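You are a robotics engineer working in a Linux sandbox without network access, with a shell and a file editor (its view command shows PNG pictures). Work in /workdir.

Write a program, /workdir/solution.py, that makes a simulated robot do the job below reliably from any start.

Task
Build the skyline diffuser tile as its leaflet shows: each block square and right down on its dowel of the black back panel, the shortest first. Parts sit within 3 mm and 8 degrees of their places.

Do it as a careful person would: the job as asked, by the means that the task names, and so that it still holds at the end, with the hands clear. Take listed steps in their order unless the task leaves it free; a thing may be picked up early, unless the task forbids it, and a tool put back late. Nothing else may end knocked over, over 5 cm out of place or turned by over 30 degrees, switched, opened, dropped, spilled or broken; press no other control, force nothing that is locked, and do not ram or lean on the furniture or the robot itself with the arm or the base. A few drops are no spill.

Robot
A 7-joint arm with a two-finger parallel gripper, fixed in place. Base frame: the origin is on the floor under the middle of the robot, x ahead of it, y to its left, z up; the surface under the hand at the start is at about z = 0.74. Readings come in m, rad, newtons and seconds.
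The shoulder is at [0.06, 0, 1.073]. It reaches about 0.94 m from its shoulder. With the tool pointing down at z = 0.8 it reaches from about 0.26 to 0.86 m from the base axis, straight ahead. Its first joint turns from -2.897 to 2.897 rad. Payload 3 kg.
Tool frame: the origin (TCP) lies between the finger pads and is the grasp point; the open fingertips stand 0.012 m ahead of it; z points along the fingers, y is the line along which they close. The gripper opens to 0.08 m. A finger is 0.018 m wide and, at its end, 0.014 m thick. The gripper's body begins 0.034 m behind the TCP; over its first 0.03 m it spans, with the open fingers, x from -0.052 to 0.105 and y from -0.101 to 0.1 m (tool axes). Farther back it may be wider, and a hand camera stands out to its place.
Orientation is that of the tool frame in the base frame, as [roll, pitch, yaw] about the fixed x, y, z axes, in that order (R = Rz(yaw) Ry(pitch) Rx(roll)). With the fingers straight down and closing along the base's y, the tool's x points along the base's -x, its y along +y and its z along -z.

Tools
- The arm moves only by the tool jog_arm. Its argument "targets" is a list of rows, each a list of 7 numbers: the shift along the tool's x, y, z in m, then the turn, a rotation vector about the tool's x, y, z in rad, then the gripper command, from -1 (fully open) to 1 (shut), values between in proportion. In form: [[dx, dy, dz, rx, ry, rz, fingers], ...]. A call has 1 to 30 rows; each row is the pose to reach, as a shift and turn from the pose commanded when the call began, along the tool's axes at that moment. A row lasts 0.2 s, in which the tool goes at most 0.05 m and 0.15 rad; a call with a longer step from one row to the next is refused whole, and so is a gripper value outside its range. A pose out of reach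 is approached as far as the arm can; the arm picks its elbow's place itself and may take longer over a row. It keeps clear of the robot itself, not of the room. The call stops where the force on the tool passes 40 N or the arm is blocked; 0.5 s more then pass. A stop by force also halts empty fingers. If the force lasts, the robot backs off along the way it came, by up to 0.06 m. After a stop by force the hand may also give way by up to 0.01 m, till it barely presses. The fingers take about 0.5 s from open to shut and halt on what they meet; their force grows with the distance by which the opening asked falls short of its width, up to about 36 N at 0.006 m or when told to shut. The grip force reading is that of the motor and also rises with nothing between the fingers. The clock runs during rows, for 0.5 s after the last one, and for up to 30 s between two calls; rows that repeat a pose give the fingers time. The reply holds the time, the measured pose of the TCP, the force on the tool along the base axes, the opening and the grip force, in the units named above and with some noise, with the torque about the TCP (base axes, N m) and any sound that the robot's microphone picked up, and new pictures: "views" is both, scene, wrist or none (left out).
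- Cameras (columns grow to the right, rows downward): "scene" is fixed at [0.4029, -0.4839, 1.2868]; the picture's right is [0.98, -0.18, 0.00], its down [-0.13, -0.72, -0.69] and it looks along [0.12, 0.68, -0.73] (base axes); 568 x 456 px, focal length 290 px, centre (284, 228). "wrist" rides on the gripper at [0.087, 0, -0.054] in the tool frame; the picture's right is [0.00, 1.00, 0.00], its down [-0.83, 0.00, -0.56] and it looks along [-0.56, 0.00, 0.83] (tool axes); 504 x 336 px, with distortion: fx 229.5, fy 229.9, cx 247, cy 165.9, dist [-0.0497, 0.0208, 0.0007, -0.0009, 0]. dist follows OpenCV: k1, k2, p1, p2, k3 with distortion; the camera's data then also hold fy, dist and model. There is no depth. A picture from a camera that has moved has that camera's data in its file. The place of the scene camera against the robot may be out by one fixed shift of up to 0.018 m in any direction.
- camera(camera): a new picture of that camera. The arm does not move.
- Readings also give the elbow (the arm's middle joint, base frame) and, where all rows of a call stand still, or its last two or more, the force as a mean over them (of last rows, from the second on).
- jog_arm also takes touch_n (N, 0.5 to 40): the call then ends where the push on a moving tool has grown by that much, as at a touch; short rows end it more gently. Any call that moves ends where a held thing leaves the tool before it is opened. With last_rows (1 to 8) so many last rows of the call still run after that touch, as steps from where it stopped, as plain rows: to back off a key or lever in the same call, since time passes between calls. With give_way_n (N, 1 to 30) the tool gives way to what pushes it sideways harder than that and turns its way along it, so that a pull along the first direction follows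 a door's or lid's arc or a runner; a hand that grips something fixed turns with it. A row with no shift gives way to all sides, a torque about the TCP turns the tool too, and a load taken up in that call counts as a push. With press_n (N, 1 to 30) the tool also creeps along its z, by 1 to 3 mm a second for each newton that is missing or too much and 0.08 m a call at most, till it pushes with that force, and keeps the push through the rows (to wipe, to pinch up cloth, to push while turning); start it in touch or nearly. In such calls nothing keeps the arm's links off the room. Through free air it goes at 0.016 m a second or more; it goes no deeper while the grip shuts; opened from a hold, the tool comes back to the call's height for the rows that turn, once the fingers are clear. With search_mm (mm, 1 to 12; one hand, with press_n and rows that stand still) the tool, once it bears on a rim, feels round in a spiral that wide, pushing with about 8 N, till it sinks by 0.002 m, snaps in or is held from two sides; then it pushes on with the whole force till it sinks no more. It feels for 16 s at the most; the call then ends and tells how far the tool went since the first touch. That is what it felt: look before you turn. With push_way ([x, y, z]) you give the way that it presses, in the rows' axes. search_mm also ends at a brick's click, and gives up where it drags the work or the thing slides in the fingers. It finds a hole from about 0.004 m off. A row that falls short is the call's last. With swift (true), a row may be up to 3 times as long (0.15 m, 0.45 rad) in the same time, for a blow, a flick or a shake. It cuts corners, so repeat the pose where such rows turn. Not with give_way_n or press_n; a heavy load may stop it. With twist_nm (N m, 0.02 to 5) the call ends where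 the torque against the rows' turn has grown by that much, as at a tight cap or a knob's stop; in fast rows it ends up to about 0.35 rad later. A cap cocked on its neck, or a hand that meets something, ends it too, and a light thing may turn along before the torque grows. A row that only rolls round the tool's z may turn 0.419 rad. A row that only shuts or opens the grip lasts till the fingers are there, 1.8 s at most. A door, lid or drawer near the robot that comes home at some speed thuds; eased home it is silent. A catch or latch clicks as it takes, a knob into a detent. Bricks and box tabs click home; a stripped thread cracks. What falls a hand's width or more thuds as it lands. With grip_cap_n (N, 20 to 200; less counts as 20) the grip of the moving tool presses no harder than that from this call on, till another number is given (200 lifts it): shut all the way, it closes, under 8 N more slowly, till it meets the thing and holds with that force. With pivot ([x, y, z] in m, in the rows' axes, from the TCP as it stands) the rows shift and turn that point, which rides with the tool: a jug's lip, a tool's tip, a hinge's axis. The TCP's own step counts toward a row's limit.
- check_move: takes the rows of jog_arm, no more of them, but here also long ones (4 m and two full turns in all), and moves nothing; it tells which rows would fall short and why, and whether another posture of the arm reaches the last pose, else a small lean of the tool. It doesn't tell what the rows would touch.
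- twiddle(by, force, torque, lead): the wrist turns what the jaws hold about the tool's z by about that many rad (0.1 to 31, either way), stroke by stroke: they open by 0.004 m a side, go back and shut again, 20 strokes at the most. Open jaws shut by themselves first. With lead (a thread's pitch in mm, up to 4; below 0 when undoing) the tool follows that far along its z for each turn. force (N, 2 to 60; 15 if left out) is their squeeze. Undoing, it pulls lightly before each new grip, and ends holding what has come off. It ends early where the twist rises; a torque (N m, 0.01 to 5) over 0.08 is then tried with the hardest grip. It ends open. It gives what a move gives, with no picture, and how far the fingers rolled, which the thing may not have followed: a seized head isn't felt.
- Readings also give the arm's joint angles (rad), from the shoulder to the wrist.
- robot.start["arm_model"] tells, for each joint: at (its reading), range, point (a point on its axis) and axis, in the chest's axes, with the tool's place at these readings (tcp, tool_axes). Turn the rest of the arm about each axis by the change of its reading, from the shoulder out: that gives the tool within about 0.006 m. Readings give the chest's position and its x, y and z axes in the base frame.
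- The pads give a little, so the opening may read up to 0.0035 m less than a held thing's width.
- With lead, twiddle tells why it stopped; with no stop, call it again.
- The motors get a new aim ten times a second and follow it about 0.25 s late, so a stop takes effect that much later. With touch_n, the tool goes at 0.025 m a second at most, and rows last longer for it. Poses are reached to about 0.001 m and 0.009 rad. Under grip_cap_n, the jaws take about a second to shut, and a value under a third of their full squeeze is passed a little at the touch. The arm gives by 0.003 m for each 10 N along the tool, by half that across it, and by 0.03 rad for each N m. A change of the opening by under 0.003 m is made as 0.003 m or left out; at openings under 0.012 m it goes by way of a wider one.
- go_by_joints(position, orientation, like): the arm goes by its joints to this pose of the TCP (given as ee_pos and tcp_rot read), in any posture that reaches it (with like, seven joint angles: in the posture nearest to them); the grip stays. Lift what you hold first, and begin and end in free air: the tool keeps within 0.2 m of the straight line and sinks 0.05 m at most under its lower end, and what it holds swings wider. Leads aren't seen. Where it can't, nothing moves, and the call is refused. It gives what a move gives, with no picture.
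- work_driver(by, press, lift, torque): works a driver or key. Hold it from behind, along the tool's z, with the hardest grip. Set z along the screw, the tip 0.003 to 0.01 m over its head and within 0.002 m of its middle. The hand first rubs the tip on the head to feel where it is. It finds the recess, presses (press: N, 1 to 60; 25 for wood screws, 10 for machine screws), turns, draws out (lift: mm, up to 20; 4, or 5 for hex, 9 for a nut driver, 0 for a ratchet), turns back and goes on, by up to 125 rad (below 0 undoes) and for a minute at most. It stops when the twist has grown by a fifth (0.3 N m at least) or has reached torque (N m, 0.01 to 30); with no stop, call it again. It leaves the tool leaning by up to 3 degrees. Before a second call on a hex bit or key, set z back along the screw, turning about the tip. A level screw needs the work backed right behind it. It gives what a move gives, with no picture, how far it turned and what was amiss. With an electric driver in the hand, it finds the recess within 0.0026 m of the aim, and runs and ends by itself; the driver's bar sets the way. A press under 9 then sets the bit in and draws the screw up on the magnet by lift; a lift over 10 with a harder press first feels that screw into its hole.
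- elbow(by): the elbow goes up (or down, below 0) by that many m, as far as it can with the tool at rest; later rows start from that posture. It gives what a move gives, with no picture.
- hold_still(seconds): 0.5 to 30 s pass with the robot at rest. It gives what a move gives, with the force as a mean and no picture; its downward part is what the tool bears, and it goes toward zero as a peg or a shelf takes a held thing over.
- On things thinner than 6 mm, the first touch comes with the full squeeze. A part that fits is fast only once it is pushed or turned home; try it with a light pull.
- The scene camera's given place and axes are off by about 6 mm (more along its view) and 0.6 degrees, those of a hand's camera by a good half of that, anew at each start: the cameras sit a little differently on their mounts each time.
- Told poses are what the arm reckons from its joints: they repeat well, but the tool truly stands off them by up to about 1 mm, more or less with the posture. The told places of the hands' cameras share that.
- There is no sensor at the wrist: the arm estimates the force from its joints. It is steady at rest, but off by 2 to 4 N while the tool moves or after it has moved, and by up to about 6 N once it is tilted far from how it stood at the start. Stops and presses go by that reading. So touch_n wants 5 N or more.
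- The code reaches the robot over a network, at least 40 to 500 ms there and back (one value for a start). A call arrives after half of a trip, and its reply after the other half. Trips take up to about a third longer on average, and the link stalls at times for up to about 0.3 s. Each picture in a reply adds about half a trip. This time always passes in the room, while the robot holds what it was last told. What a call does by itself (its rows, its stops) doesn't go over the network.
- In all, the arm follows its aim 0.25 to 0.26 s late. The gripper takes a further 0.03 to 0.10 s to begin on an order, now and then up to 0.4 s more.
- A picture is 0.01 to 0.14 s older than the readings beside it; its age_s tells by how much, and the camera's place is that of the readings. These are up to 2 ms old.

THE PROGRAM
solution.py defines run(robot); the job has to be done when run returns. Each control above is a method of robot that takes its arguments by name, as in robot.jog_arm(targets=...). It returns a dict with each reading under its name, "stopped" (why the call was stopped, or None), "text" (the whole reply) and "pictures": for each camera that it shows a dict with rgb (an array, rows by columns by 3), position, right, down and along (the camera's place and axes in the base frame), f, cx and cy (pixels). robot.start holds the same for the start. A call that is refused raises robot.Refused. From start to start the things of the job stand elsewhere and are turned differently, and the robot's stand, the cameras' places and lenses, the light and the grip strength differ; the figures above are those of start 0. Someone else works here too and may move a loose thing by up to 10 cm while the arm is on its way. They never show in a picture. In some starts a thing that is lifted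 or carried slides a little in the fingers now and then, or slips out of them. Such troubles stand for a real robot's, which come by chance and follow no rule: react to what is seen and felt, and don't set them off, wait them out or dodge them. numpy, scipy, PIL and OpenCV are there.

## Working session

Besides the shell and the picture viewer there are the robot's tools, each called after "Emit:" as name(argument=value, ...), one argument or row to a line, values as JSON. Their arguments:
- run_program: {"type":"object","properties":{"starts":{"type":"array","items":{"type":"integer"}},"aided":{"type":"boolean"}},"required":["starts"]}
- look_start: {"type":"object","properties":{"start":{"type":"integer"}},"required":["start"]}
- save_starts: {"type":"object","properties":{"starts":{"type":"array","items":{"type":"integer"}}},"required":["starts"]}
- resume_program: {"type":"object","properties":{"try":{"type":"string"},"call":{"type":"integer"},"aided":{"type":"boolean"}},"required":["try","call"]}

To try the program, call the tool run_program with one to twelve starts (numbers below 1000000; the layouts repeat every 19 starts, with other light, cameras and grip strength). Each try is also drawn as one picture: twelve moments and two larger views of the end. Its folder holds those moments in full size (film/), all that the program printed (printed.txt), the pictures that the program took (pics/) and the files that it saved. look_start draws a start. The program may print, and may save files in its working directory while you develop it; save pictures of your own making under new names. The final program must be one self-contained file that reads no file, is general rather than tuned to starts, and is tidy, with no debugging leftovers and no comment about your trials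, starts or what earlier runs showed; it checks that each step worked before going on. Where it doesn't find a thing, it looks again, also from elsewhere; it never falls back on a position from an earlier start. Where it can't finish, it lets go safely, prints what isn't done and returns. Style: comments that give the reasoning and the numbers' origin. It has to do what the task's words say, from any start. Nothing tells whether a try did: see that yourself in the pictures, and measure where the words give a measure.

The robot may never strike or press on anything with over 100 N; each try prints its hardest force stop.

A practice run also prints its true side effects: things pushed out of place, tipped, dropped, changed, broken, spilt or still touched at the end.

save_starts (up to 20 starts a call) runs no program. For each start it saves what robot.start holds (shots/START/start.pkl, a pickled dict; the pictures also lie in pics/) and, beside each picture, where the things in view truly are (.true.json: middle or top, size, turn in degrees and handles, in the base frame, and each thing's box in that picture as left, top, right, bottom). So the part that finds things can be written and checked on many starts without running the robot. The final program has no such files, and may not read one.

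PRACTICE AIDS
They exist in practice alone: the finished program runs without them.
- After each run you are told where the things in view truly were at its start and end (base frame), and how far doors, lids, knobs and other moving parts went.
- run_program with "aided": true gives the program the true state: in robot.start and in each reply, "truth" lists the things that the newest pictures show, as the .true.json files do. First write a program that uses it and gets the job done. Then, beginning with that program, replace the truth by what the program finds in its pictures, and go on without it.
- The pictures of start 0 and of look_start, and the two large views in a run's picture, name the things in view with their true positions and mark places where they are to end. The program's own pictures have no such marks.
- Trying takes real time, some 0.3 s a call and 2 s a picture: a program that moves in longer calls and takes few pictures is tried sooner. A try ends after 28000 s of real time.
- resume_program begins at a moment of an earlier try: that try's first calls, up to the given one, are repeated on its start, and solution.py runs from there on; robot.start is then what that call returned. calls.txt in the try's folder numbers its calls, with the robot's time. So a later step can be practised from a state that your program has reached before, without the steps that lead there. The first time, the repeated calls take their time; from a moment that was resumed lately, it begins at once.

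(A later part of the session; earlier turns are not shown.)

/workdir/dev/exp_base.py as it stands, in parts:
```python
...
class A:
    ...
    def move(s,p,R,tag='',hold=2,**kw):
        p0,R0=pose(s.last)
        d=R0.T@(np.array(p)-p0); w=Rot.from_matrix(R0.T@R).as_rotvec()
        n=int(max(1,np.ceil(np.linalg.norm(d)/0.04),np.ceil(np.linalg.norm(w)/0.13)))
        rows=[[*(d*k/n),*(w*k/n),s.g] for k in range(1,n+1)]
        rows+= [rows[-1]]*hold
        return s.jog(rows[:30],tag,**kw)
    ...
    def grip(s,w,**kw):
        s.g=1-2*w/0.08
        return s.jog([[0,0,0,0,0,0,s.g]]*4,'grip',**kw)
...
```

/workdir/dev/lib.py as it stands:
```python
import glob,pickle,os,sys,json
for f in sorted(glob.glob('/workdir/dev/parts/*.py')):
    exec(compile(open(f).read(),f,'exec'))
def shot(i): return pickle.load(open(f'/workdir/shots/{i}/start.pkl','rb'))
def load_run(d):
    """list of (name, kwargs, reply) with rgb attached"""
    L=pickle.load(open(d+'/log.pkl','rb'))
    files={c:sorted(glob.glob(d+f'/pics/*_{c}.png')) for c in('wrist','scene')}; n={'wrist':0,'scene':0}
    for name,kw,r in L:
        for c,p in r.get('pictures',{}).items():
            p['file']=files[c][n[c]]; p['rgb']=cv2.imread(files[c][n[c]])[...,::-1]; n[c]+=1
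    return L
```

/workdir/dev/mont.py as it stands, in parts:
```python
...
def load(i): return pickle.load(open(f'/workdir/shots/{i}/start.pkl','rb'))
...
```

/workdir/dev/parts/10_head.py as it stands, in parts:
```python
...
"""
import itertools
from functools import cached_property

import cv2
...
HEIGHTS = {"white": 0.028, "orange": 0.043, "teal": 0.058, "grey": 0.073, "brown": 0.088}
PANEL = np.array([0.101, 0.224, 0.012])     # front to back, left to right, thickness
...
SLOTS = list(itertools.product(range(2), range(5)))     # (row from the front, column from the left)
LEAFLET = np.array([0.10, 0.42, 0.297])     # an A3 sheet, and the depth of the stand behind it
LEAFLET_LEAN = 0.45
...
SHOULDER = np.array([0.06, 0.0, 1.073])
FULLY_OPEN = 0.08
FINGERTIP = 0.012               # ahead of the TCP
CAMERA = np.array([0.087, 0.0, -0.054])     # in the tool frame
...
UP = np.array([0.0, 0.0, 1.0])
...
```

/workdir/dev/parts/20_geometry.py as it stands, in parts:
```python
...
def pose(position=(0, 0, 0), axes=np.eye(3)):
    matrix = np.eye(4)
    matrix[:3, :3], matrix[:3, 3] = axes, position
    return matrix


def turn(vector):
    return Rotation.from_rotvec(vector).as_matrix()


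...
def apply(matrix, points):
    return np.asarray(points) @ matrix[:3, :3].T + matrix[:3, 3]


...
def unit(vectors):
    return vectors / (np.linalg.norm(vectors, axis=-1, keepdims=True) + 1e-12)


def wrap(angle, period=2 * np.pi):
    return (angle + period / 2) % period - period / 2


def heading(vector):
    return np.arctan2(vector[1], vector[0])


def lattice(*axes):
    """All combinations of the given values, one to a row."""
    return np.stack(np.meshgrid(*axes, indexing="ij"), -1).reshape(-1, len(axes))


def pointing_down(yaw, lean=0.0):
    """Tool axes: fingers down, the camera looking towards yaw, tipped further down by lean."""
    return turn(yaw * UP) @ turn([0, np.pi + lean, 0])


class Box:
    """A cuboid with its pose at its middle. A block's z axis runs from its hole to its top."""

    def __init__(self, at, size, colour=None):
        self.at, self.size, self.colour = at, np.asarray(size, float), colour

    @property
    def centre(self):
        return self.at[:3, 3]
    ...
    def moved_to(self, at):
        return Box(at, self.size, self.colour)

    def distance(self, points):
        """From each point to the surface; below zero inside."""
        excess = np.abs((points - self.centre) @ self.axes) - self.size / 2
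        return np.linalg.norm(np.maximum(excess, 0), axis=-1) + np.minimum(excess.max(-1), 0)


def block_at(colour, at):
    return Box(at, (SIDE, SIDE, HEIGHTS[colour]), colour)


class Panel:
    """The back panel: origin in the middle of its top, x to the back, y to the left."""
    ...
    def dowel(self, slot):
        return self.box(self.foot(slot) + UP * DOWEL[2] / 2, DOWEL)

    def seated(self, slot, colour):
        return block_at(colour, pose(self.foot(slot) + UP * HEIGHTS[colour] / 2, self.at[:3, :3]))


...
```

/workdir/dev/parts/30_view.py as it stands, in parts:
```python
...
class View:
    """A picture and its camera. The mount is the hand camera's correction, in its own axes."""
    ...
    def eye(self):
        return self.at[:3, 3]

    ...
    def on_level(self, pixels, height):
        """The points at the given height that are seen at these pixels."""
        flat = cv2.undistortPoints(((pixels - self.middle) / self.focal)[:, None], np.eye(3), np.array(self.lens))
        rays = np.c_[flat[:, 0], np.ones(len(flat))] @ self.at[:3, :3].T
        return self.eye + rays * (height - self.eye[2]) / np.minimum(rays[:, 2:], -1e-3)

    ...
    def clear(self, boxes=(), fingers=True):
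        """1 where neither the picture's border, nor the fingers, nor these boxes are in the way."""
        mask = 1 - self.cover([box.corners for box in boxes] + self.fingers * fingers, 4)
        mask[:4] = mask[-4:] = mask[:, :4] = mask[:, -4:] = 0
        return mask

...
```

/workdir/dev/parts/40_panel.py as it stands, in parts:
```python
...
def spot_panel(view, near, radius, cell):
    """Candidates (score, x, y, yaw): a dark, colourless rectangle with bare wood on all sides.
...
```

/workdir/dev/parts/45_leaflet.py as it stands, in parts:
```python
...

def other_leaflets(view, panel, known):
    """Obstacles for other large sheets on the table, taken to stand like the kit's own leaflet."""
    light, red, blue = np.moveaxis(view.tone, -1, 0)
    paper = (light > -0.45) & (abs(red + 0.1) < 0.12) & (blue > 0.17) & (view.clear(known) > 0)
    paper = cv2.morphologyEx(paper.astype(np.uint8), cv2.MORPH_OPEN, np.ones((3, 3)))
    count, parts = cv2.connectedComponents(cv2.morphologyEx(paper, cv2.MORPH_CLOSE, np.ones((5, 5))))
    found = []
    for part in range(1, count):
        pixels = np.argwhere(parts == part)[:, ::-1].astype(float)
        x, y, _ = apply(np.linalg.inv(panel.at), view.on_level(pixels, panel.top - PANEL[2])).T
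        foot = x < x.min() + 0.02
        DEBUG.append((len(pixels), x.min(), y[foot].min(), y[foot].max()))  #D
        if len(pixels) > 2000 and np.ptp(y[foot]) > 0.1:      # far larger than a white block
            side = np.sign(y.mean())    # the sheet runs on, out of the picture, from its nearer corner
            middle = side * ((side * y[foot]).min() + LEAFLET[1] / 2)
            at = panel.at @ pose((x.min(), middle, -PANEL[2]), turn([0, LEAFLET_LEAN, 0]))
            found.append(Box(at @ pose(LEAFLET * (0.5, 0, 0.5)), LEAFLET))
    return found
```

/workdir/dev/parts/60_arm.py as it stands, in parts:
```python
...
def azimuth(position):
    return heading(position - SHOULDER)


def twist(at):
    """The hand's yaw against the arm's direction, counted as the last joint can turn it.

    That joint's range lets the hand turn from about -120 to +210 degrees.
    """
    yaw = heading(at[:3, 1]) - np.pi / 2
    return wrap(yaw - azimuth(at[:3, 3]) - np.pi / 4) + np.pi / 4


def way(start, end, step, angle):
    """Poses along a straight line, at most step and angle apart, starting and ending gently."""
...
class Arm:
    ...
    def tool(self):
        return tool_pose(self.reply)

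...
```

View /tmp/a.png

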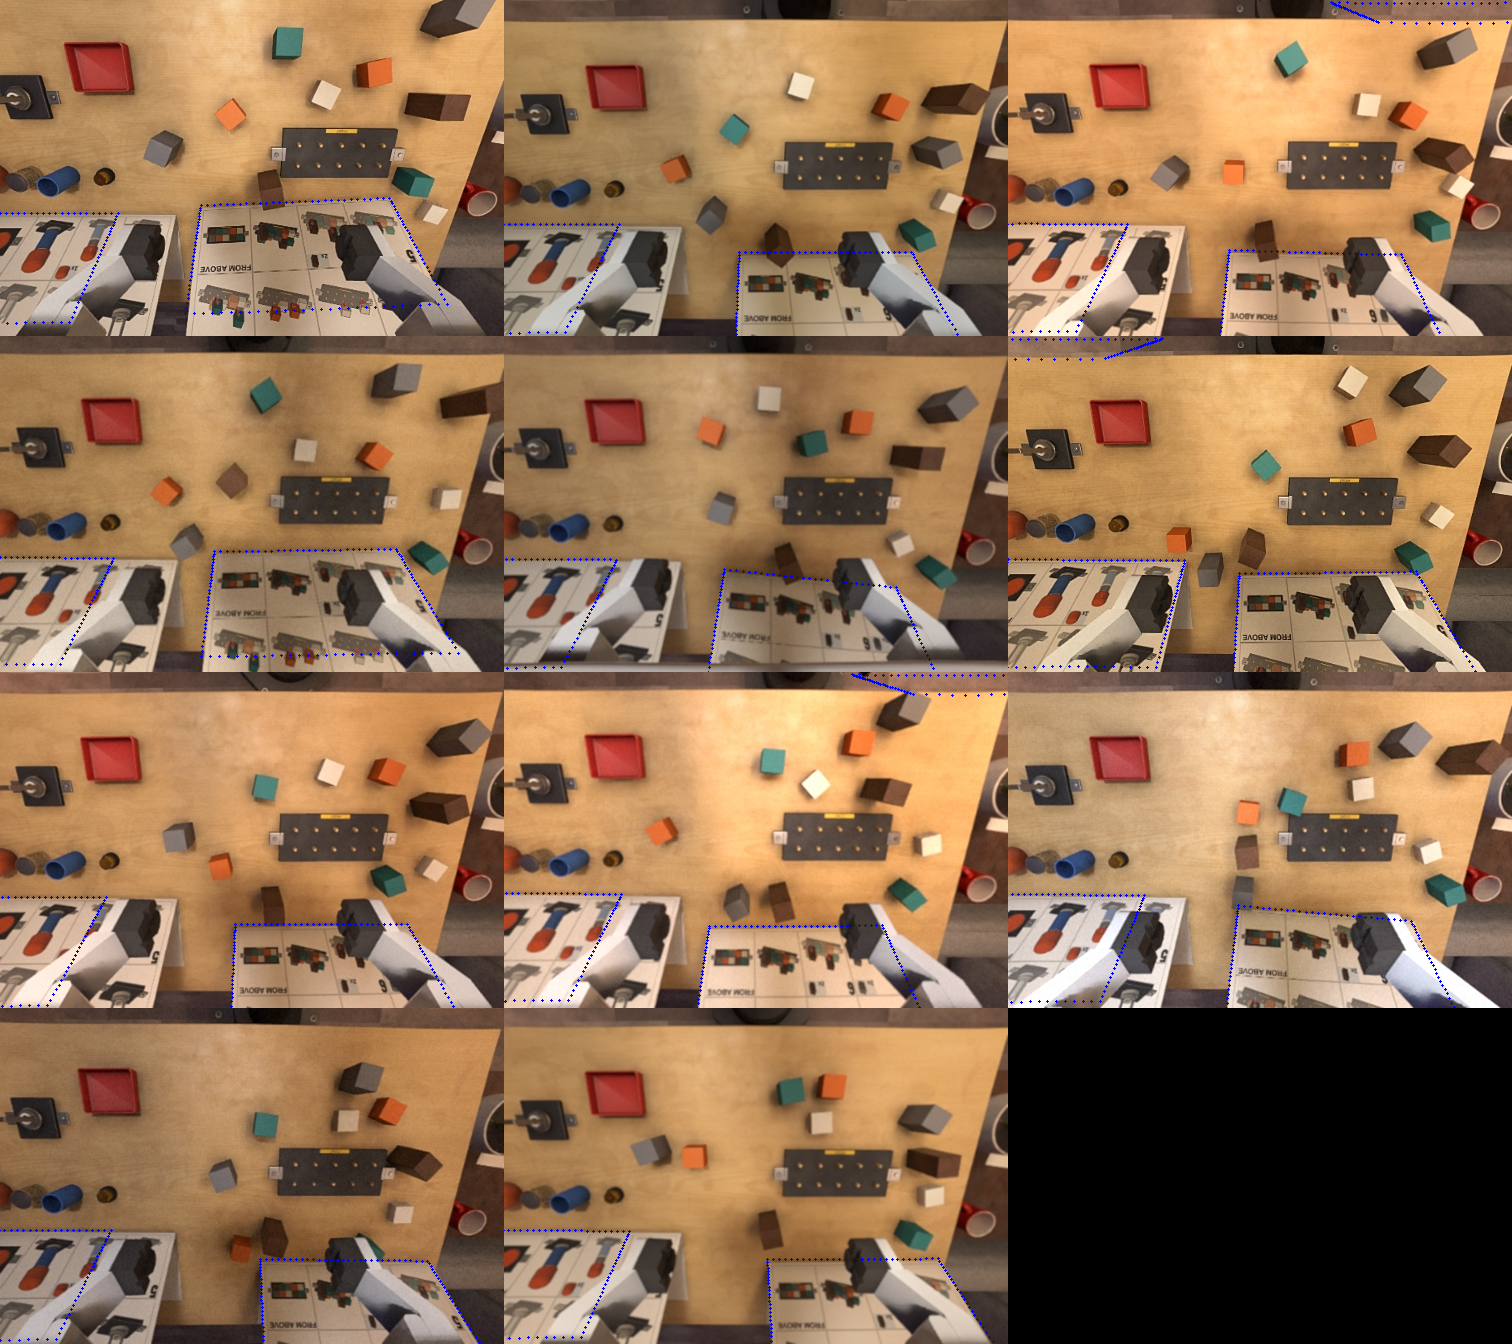

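```bash
cd /workdir/dev; python3 - <<'E'
p='/workdir/dev/parts/45_leaflet.py'; s=open(p).read()
a=s.index('def other_leaflets')
s=s[:a]+'''def other_leaflets(view, panel, known):
    """Obstacles for other large sheets behind the panel, taken to stand like the kit's leaflet."""
    light, red, blue = np.moveaxis(view.tone, -1, 0)
    paper = (light > -0.45) & (abs(red + 0.1) < 0.12) & (blue > 0.17) & (view.clear(known) > 0)
    paper = cv2.morphologyEx(paper.astype(np.uint8), cv2.MORPH_OPEN, np.ones((3, 3)))
    count, parts = cv2.connectedComponents(cv2.morphologyEx(paper, cv2.MORPH_CLOSE, np.ones((5, 5))))
    found = []
    for part in range(1, count):
        pixels = np.argwhere(parts == part)[:, ::-1].astype(float)
        x, y, _ = apply(np.linalg.inv(panel.at), view.on_level(pixels, panel.top - PANEL[2])).T
        foot = y[x < x.min() + 0.02]
        if len(pixels) > 4000 and np.ptp(foot) > 0.08 and x.min() > 0:      # far larger than a white block
            side = np.sign(foot.mean())     # the sheet runs on from its nearer corner, out of the picture
            middle = side * ((side * foot).min() + LEAFLET[1] / 2)
            at = panel.at @ pose((x.min(), middle, -PANEL[2]), turn([0, LEAFLET_LEAN, 0]))
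            found.append(Box(at @ pose(LEAFLET * (0.5, 0, 0.5)), LEAFLET))
    return found


'''
open(p,'w').write(s)
E
cat > parts/70_plan.py <<'E'
# ------------------------------------------------------------------------------ planning grips

def hand_parts(opening):
    """The hand as boxes in the tool frame, from the robot's description and its pictures."""
    spans = [((-0.052, 0.052), (-0.102, 0.102), (-0.10, -0.034)),       # the gripper's body
             ((0.052, 0.106), (-0.025, 0.025), (-0.08, -0.034)),        # the camera on its stalk
             ((-0.065, 0.065), (-0.065, 0.065), (-0.30, -0.10))]        # the wrist
    for side in (-1, 1):
        for thickness, along in ((0.015, (-0.002, FINGERTIP)), (0.026, (-0.034, -0.002))):
            spans.append(((-0.0095, 0.0095), sorted(side * (opening / 2 + np.array([0, thickness]))), along))
    return [Box(pose(np.mean(span, 1)), np.ptp(span, axis=1)) for span in np.array(spans)]


def clearances(poses, parts, obstacles):
    """For each pose of the parts and each obstacle, the gap between them; below 0 if they meet.

    Two boxes are apart if their shadows on some axis are. Their six own axes and the nine
    directions across one edge of each are all that need to be tried.
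    """
    at = poses[:, None] @ np.array([part.at for part in parts])
    half = np.array([part.size for part in parts]) / 2
    gaps = np.zeros((len(poses), len(obstacles)))
    for k, box in enumerate(obstacles):
        gap = box.distance(at[..., :3, 3]) - np.linalg.norm(half, axis=1)
        near = np.nonzero(gap < 0.04)       # for the others this rough figure will do
        centres = (at[near][:, None, :3, 3] - box.centre) @ box.axes
        axes = box.axes.T @ at[near][:, :3, :3]
        own = np.swapaxes(axes, 1, 2)
        tried = np.concatenate([np.broadcast_to(np.eye(3), own.shape), own,
                                unit(np.cross(own[:, :, None], np.eye(3))).reshape(-1, 9, 3)], axis=1)
        gap[near] = (abs(np.sum(tried * centres, -1)) - abs(tried) @ box.size / 2
                     - np.sum(abs(tried @ axes) * half[near[1], None], -1)).max(-1)
        gaps[:, k] = gap.min(1)
    return gaps


def stretch(poses):
    """How far the wrist would be from the shoulder. The arm's links add up to 0.719 m.

    The wrist lies 0.207 m behind the TCP and 0.088 m aside, at best towards the shoulder.
    """
    along = poses[..., :3, 2]
    flange = poses[..., :3, 3] - 0.207 * along - SHOULDER
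    ahead = np.sum(flange * along, -1)
    return np.hypot(ahead, np.linalg.norm(flange - ahead[..., None] * along, axis=-1) - 0.088)


def strain(poses):
    """The cost of tool poses for the arm: leaning, stretching, or turning the hand far round."""
    lean = np.arccos(np.clip(-poses[..., 2, 2], -1, 1))
    turned = twist(poses)
    cost = (lean / 0.5) ** 2 + 0.15 * turned ** 2 + 40 * np.maximum(stretch(poses) - 0.67, 0)
    possible = (lean < 1.06) & (stretch(poses) < 0.713) & (turned > -2.0) & (turned < 3.5)
    return np.where(possible, cost, np.inf)


def grips(block):
    """The tool's poses in the block's frame that hold two opposite sides, and their costs."""
    tips = np.radians(np.arange(0, 360, 10))
    ends = block.size[2] / 2 - np.array([-0.001, 0.003, 0.010, 0.018])
    poses = np.array([pose((x, 0, z), pointing_down(0, tip))
                      for x, z, tip in lattice((-0.01, 0, 0.01), np.r_[ends, -ends], tips)])
    shape = block.moved_to(np.eye(4))
    poses = poses[clearances(poses, hand_parts(FULLY_OPEN)[:3], [shape])[:, 0] > 0.006]
    pad = lattice(np.linspace(-0.008, 0.008, 5), [0], np.linspace(-0.011, 0.011, 12))
    covered = np.mean(shape.distance(pad @ np.swapaxes(poses[:, :3, :3], 1, 2) + poses[:, None, :3, 3]) < 0, 1)
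    # A full pad holds best, but a deep grip hides more of the block from the camera.
    buried = np.maximum(-shape.distance(poses[:, :3, 3]) - 0.012, 0)
    poses, cost = poses[covered > 0.4], (4 * (1 - covered) + 100 * buried)[covered > 0.4]
    return np.concatenate([quarter @ poses for quarter in QUARTER_TURNS]), np.tile(cost, 4)


def placing_cost(block, at, grip_poses, opening, fixed, loose):
    """The cost of each grip with the block at a pose, and which loose blocks are in its way."""
    tools = at @ grip_poses
    # A grip off the block's middle has to bear its weight with the pads' twist.
    cost = strain(tools) + 60 * np.linalg.norm((tools[:, :3, 3] - at[:3, 3])[:, :2], axis=1)
    in_way = np.zeros((len(tools), len(loose)), bool)
    some = np.flatnonzero(cost < np.inf)
    gaps = clearances(tools[some], hand_parts(opening), fixed + loose)
    in_way[some] = gaps[:, len(fixed):] < 0.005
    cost[some] += np.sum(np.clip(1 - gaps / 0.015, 0, 1) ** 2, 1) + 15 * in_way[some].sum(1)
    cost[some[gaps[:, :len(fixed)].min(1) < 0.0025]] = np.inf
    return cost, in_way


@dataclass
class Move:
    """A way to take a block and to set it down at a goal."""
    cost: float
    block: Box
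    grip: np.ndarray        # the tool's pose in the block's frame
    opening: float          # of the fingers on the way down to the block
    goal: np.ndarray        # the block's pose at the end
    in_way: list            # loose blocks that have to be cleared away first


def possible_moves(block, goals, fixed, loose):
    """Ways to bring the block to one of the goals, given as (pose, cost); the cheapest first."""
    others = [other for other in loose if other is not block]
    grip_poses, cost = grips(block)
    # A wide opening forgives more, a narrow one fits between things.
    wide, narrow = (placing_cost(block, block.at, grip_poses, opening, fixed, others) for opening in OPENINGS)
    use_wide = wide[0] < narrow[0] + 0.5
    cost = cost + np.where(use_wide, wide[0], narrow[0] + 0.5)
    in_way = np.where(use_wide[:, None], wide[1], narrow[1])
    some = np.flatnonzero(cost < np.inf)
    moves = []
    for goal, goal_cost in goals:
        there, in_way_there = placing_cost(block, goal, grip_poses[some], RELEASE, fixed, others)
        total = cost[some] + there + goal_cost
        moves += [Move(total[k], block, grip_poses[some[k]], OPENINGS[not use_wide[some[k]]], goal,
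                       list(itertools.compress(others, in_way[some[k]] | in_way_there[k])))
                  for k in np.argsort(total)[:25] if total[k] < np.inf]
    return sorted(moves, key=lambda move: move.cost)


E
python3 - <<'E'
p='/workdir/dev/parts/10_head.py'; s=open(p).read()
s=s.replace('import itertools\n','import itertools\nfrom dataclasses import dataclass\n')
s=s.replace('''FINGERTIP =''','''OPENINGS = (0.068, 0.052)       # to take a block: 14 or 6 mm to spare on each side
RELEASE = 0.047                 # to let go of it between its neighbours
FINGERTIP =''')
open(p,'w').write(s)
p='/workdir/dev/parts/20_geometry.py'; s=open(p).read()
s=s.replace("return np.arctan2(vector[1], vector[0])","return np.arctan2(vector[..., 1], vector[..., 0])")
s=s.replace('''class Box:''','''QUARTER_TURNS = [pose(axes=turn(k * np.pi / 2 * UP)) for k in range(4)]


class Box:''')
open(p,'w').write(s)
p='/workdir/dev/parts/60_arm.py'; s=open(p).read()
s=s.replace('''    yaw = heading(at[:3, 1]) - np.pi / 2
    return wrap(yaw - azimuth(at[:3, 3]) - np.pi / 4) + np.pi / 4''','''    yaw = heading(at[..., :3, 1]) - np.pi / 2
    return wrap(yaw - azimuth(at[..., :3, 3]) - np.pi / 4) + np.pi / 4''')
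open(p,'w').write(s)
E
cat > t12.py <<'E'
from lib import *
import time
plan=dict(zip(SLOTS,['white','orange','grey','teal','brown','teal','brown','white','orange','grey']))
for i in range(19):
    T={}
    for j in (i,i+19):
      for c in('scene','wrist'):
        for t in json.load(open(f'/workdir/shots/{j}/pics/000_{c}.true.json'))['things']: T[(t['name'],tuple(t['centre']))]=t
    T=list(T.values()); s=shot(i)
    spots = sorted(spot_panel(View(s, "scene"), (0.4, 0), 0.7, 0.005)[:2] + spot_panel(View(s), (0.4, 0), 0.7, 0.005)[:2], reverse=True)
    _,x,y,yaw=spots[0]; yaw=round(wrap(yaw-0.4,np.pi)/(np.pi/4)+0.5)*np.pi/4; yaw=0 if y<0.25 else np.pi/4
    panel=Panel(pose((x,y,.752),turn(yaw*UP)))
    loose=[block_at(t['name'].split()[0],pose(t['centre'],turn(np.radians(t['yaw'])*UP))) for t in T if 'diffuser block' in t['name']]
    leaf=[]
    for t in T:
        if t['name']=='diffuser leaflet':
            ly=np.radians(t['yaw']+90); f=np.array(t['centre'])-0.0965*turn(ly*UP)[:,0]; f[2]=.74
            leaf.append(Box(pose(f,turn(ly*UP)@turn([0,LEAFLET_LEAN,0]))@pose(LEAFLET*(.5,0,.5)),LEAFLET+0.01))
    leaf.append(Box(panel.at@pose((.145,-.555,-.012),turn([0,LEAFLET_LEAN,0]))@pose(LEAFLET*(.5,0,.5)),LEAFLET+0.01))
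    placed={}; out=[]; t0=time.time(); n=len(loose)
    for c in HEIGHTS:
        for slot in [s for s in SLOTS if plan[s]==c]:
            fixed=[Box(pose((0,0,.24)),(4,4,1)),panel.board]+panel.clamps+leaf+[placed.get(s,panel.dowel(s)) for s in SLOTS if s!=slot]
            goals=[(panel.seated(slot,c).at@q,0) for q in QUARTER_TURNS]
            mv=sorted([m for b in loose if b.colour==c for m in possible_moves(b,goals,fixed,loose)],key=lambda m:m.cost)
            if not mv: out.append(c[0]+':NONE'); continue
            m=mv[0]; tool=m.block.at@m.grip
            out.append('%s%.1f/l%d/d%d%s'%(c[0],m.cost,round(np.degrees(np.arccos(-tool[2,2]))),round(1000*(HEIGHTS[c]/2-m.grip[2,3])),''.join('!'+b.colour[0] for b in m.in_way)+('n' if m.opening<.06 else '')))
            loose.remove(m.block); placed[slot]=panel.seated(slot,c)
    print(i,n,len(leaf),' '.join(out),'%.0fs'%(time.time()-t0))
E
python3 t12.py
```

```text
0 10 1 w3.3/l0/d-1 w3.6/l0/d-1 o1.2/l0/d10 o1.8/l0/d10 t0.5/l0/d10 t0.7/l0/d10 g0.9/l0/d10 g0.8/l0/d10 b0.6/l0/d10 b1.2/l10/d10 2s/workdir/dev/t12.py:28: RuntimeWarning: invalid value encountered in arccos
  out.append('%s%.1f/l%d/d%d%s'%(c[0],m.cost,round(np.degrees(np.arccos(-tool[2,2]))),round(1000*(HEIGHTS[c]/2-m.grip[2,3])),''.join('!'+b.colour[0] for b in m.in_way)+('n' if m.opening<.06 else '')))
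Traceback (most recent call last):
  File "/workdir/dev/t12.py", line 28, in <module>
    out.append('%s%.1f/l%d/d%d%s'%(c[0],m.cost,round(np.degrees(np.arccos(-tool[2,2]))),round(1000*(HEIGHTS[c]/2-m.grip[2,3])),''.join('!'+b.colour[0] for b in m.in_way)+('n' if m.opening<.06 else '')))
                                               ~~~~~^^^^^^^^^^^^^^^^^^^^^^^^^^^^^^^^^^^
ValueError: cannot convert float NaN to integer
```

```bash
cd /workdir/dev; sed -i 's/np.arccos(-tool\[2,2\])/np.arccos(min(1,-tool[2,2]))/' t12.py; python3 t12.py
```

```text
0 10 1 w3.3/l0/d-1 w3.6/l0/d-1 o1.2/l0/d10 o1.8/l0/d10 t0.5/l0/d10 t0.7/l0/d10 g0.9/l0/d10 g0.8/l0/d10 b0.6/l0/d10 b1.2/l10/d10 2s
1 10 1 w3.0/l0/d-1 w3.4/l0/d-1 o1.2/l0/d10 o1.1/l0/d10 t0.5/l0/d10 t0.4/l0/d10 g0.9/l0/d10 g0.8/l0/d10 b0.7/l0/d10 b0.7/l0/d10 2s
2 10 2 w5.4/l0/d-1 w4.0/l0/d-1 o3.2/l10/d-1 o4.4/l10/d3 t0.6/l0/d10 t0.8/l10/d10 g0.9/l0/d10 g0.9/l0/d10 b0.7/l0/d10 b0.6/l0/d10 2s
3 10 1 w2.9/l0/d-1 w4.7/l10/d-1 o1.7/l10/d10 o17.3/l0/d10!b t0.5/l0/d10 t0.6/l0/d10 g0.8/l0/d10 g0.8/l0/d10 b0.6/l0/d10 b0.7/l0/d10 3s
4 10 1 w4.7/l0/d-1 w6.9/l0/d-1n o3.8/l20/d10 o4.6/l10/d-1 t0.5/l0/d10 t0.9/l0/d10 g0.9/l0/d10 g0.7/l0/d10 b0.6/l0/d10 b0.6/l0/d10 2s
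5 10 2 w3.0/l0/d-1 w3.7/l0/d-1 o1.4/l0/d10 o3.6/l10/d10 t0.5/l0/d10 t0.6/l0/d10 g0.9/l0/d10 g0.8/l0/d10 b0.6/l0/d10 b0.6/l0/d10 2s
6 13 1 w3.4/l0/d-1 w4.3/l0/d-1 o1.1/l0/d10 o1.1/l0/d10 t0.5/l0/d10 t0.8/l10/d10 g0.9/l0/d10 g0.7/l0/d10 b0.6/l0/d10 b0.6/l0/d10 3s
7 10 1 w3.9/l0/d-1 w24.9/l30/d-1!t o1.2/l0/d10 o1.5/l0/d10 t0.8/l10/d10 t0.5/l0/d10 g0.8/l0/d10 g0.9/l0/d10 b0.7/l0/d10 b0.9/l0/d10 2s
8 12 2 w4.6/l0/d-1 w6.0/l20/d-1 o1.1/l0/d10 o2.9/l0/d-1 t0.5/l0/d10 t0.5/l0/d10 g1.0/l0/d10 g0.8/l0/d10 b0.6/l0/d10 b1.1/l0/d10 3s
9 13 1 w5.5/l20/d-1 w3.4/l0/d-1 o1.3/l0/d10 o1.9/l10/d10 t0.5/l0/d10 t2.9/l20/d10 g0.8/l0/d10 g0.9/l0/d10 b0.6/l0/d10 b0.7/l0/d10 3s
10 10 1 w3.5/l0/d-1 w4.4/l0/d-1 o1.8/l0/d10 o2.6/l0/d10 t0.5/l0/d10 t0.5/l0/d10 g0.9/l0/d10 g0.7/l0/d10 b0.6/l0/d10 b0.6/l0/d10 2s
11 14 1 w6.0/l0/d-1 w3.2/l0/d-1 o2.3/l20/d10 o4.7/l20/d-1 t0.5/l0/d10 t0.8/l10/d10 g1.0/l0/d10 g1.1/l0/d10 b0.7/l0/d10 b0.7/l0/d10 4s
12 13 1 w3.2/l0/d-1 w19.2/l0/d-1!b o1.3/l0/d10 o3.8/l10/d-1 t0.5/l0/d10 t0.8/l0/d10 g0.8/l0/d10 g0.6/l0/d10 b0.6/l0/d10 b0.7/l0/d10 3s
13 10 1 w3.4/l0/d-1 w3.4/l0/d-1 o1.0/l0/d10 o2.4/l10/d3 t0.5/l0/d10 t0.7/l10/d10 g0.9/l0/d10 g1.1/l0/d10 b0.6/l0/d10 b0.6/l0/d10 2s
14 10 1 w3.2/l0/d-1 w3.8/l0/d-1 o1.0/l0/d10 o2.3/l10/d3 t0.5/l0/d10 t0.5/l0/d10 g0.8/l0/d10 g0.8/l0/d10 b0.6/l0/d10 b0.6/l0/d10 2s
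15 11 2 w3.0/l0/d-1 w3.4/l0/d-1 o1.6/l10/d10 o1.6/l10/d10 t0.5/l0/d10 t1.8/l10/d10 g0.8/l0/d10 g1.0/l0/d10 b0.7/l0/d10 b0.7/l0/d10 2s
16 10 2 w3.0/l0/d-1 w3.7/l0/d-1 o1.2/l0/d10 o1.2/l0/d10 t0.8/l10/d10 t1.9/l20/d10 g1.0/l0/d10 g1.0/l0/d10 b0.6/l0/d10 b0.7/l0/d10 2s
17 14 1 w5.4/l0/d-1 w3.0/l0/d-1 o1.0/l0/d10 o3.1/l0/d-1 t0.5/l0/d10 t0.8/l10/d10 g0.8/l0/d10 g0.9/l0/d10 b0.7/l0/d10 b0.7/l0/d10 4s
18 12 1 w3.7/l0/d-1 w3.6/l0/d-1 o1.5/l0/d10 o2.4/l10/d3 t0.5/l0/d10 t0.5/l0/d10 g0.9/l0/d10 g1.6/l0/d10 b0.7/l0/d10 b0.6/l0/d10 3s
```

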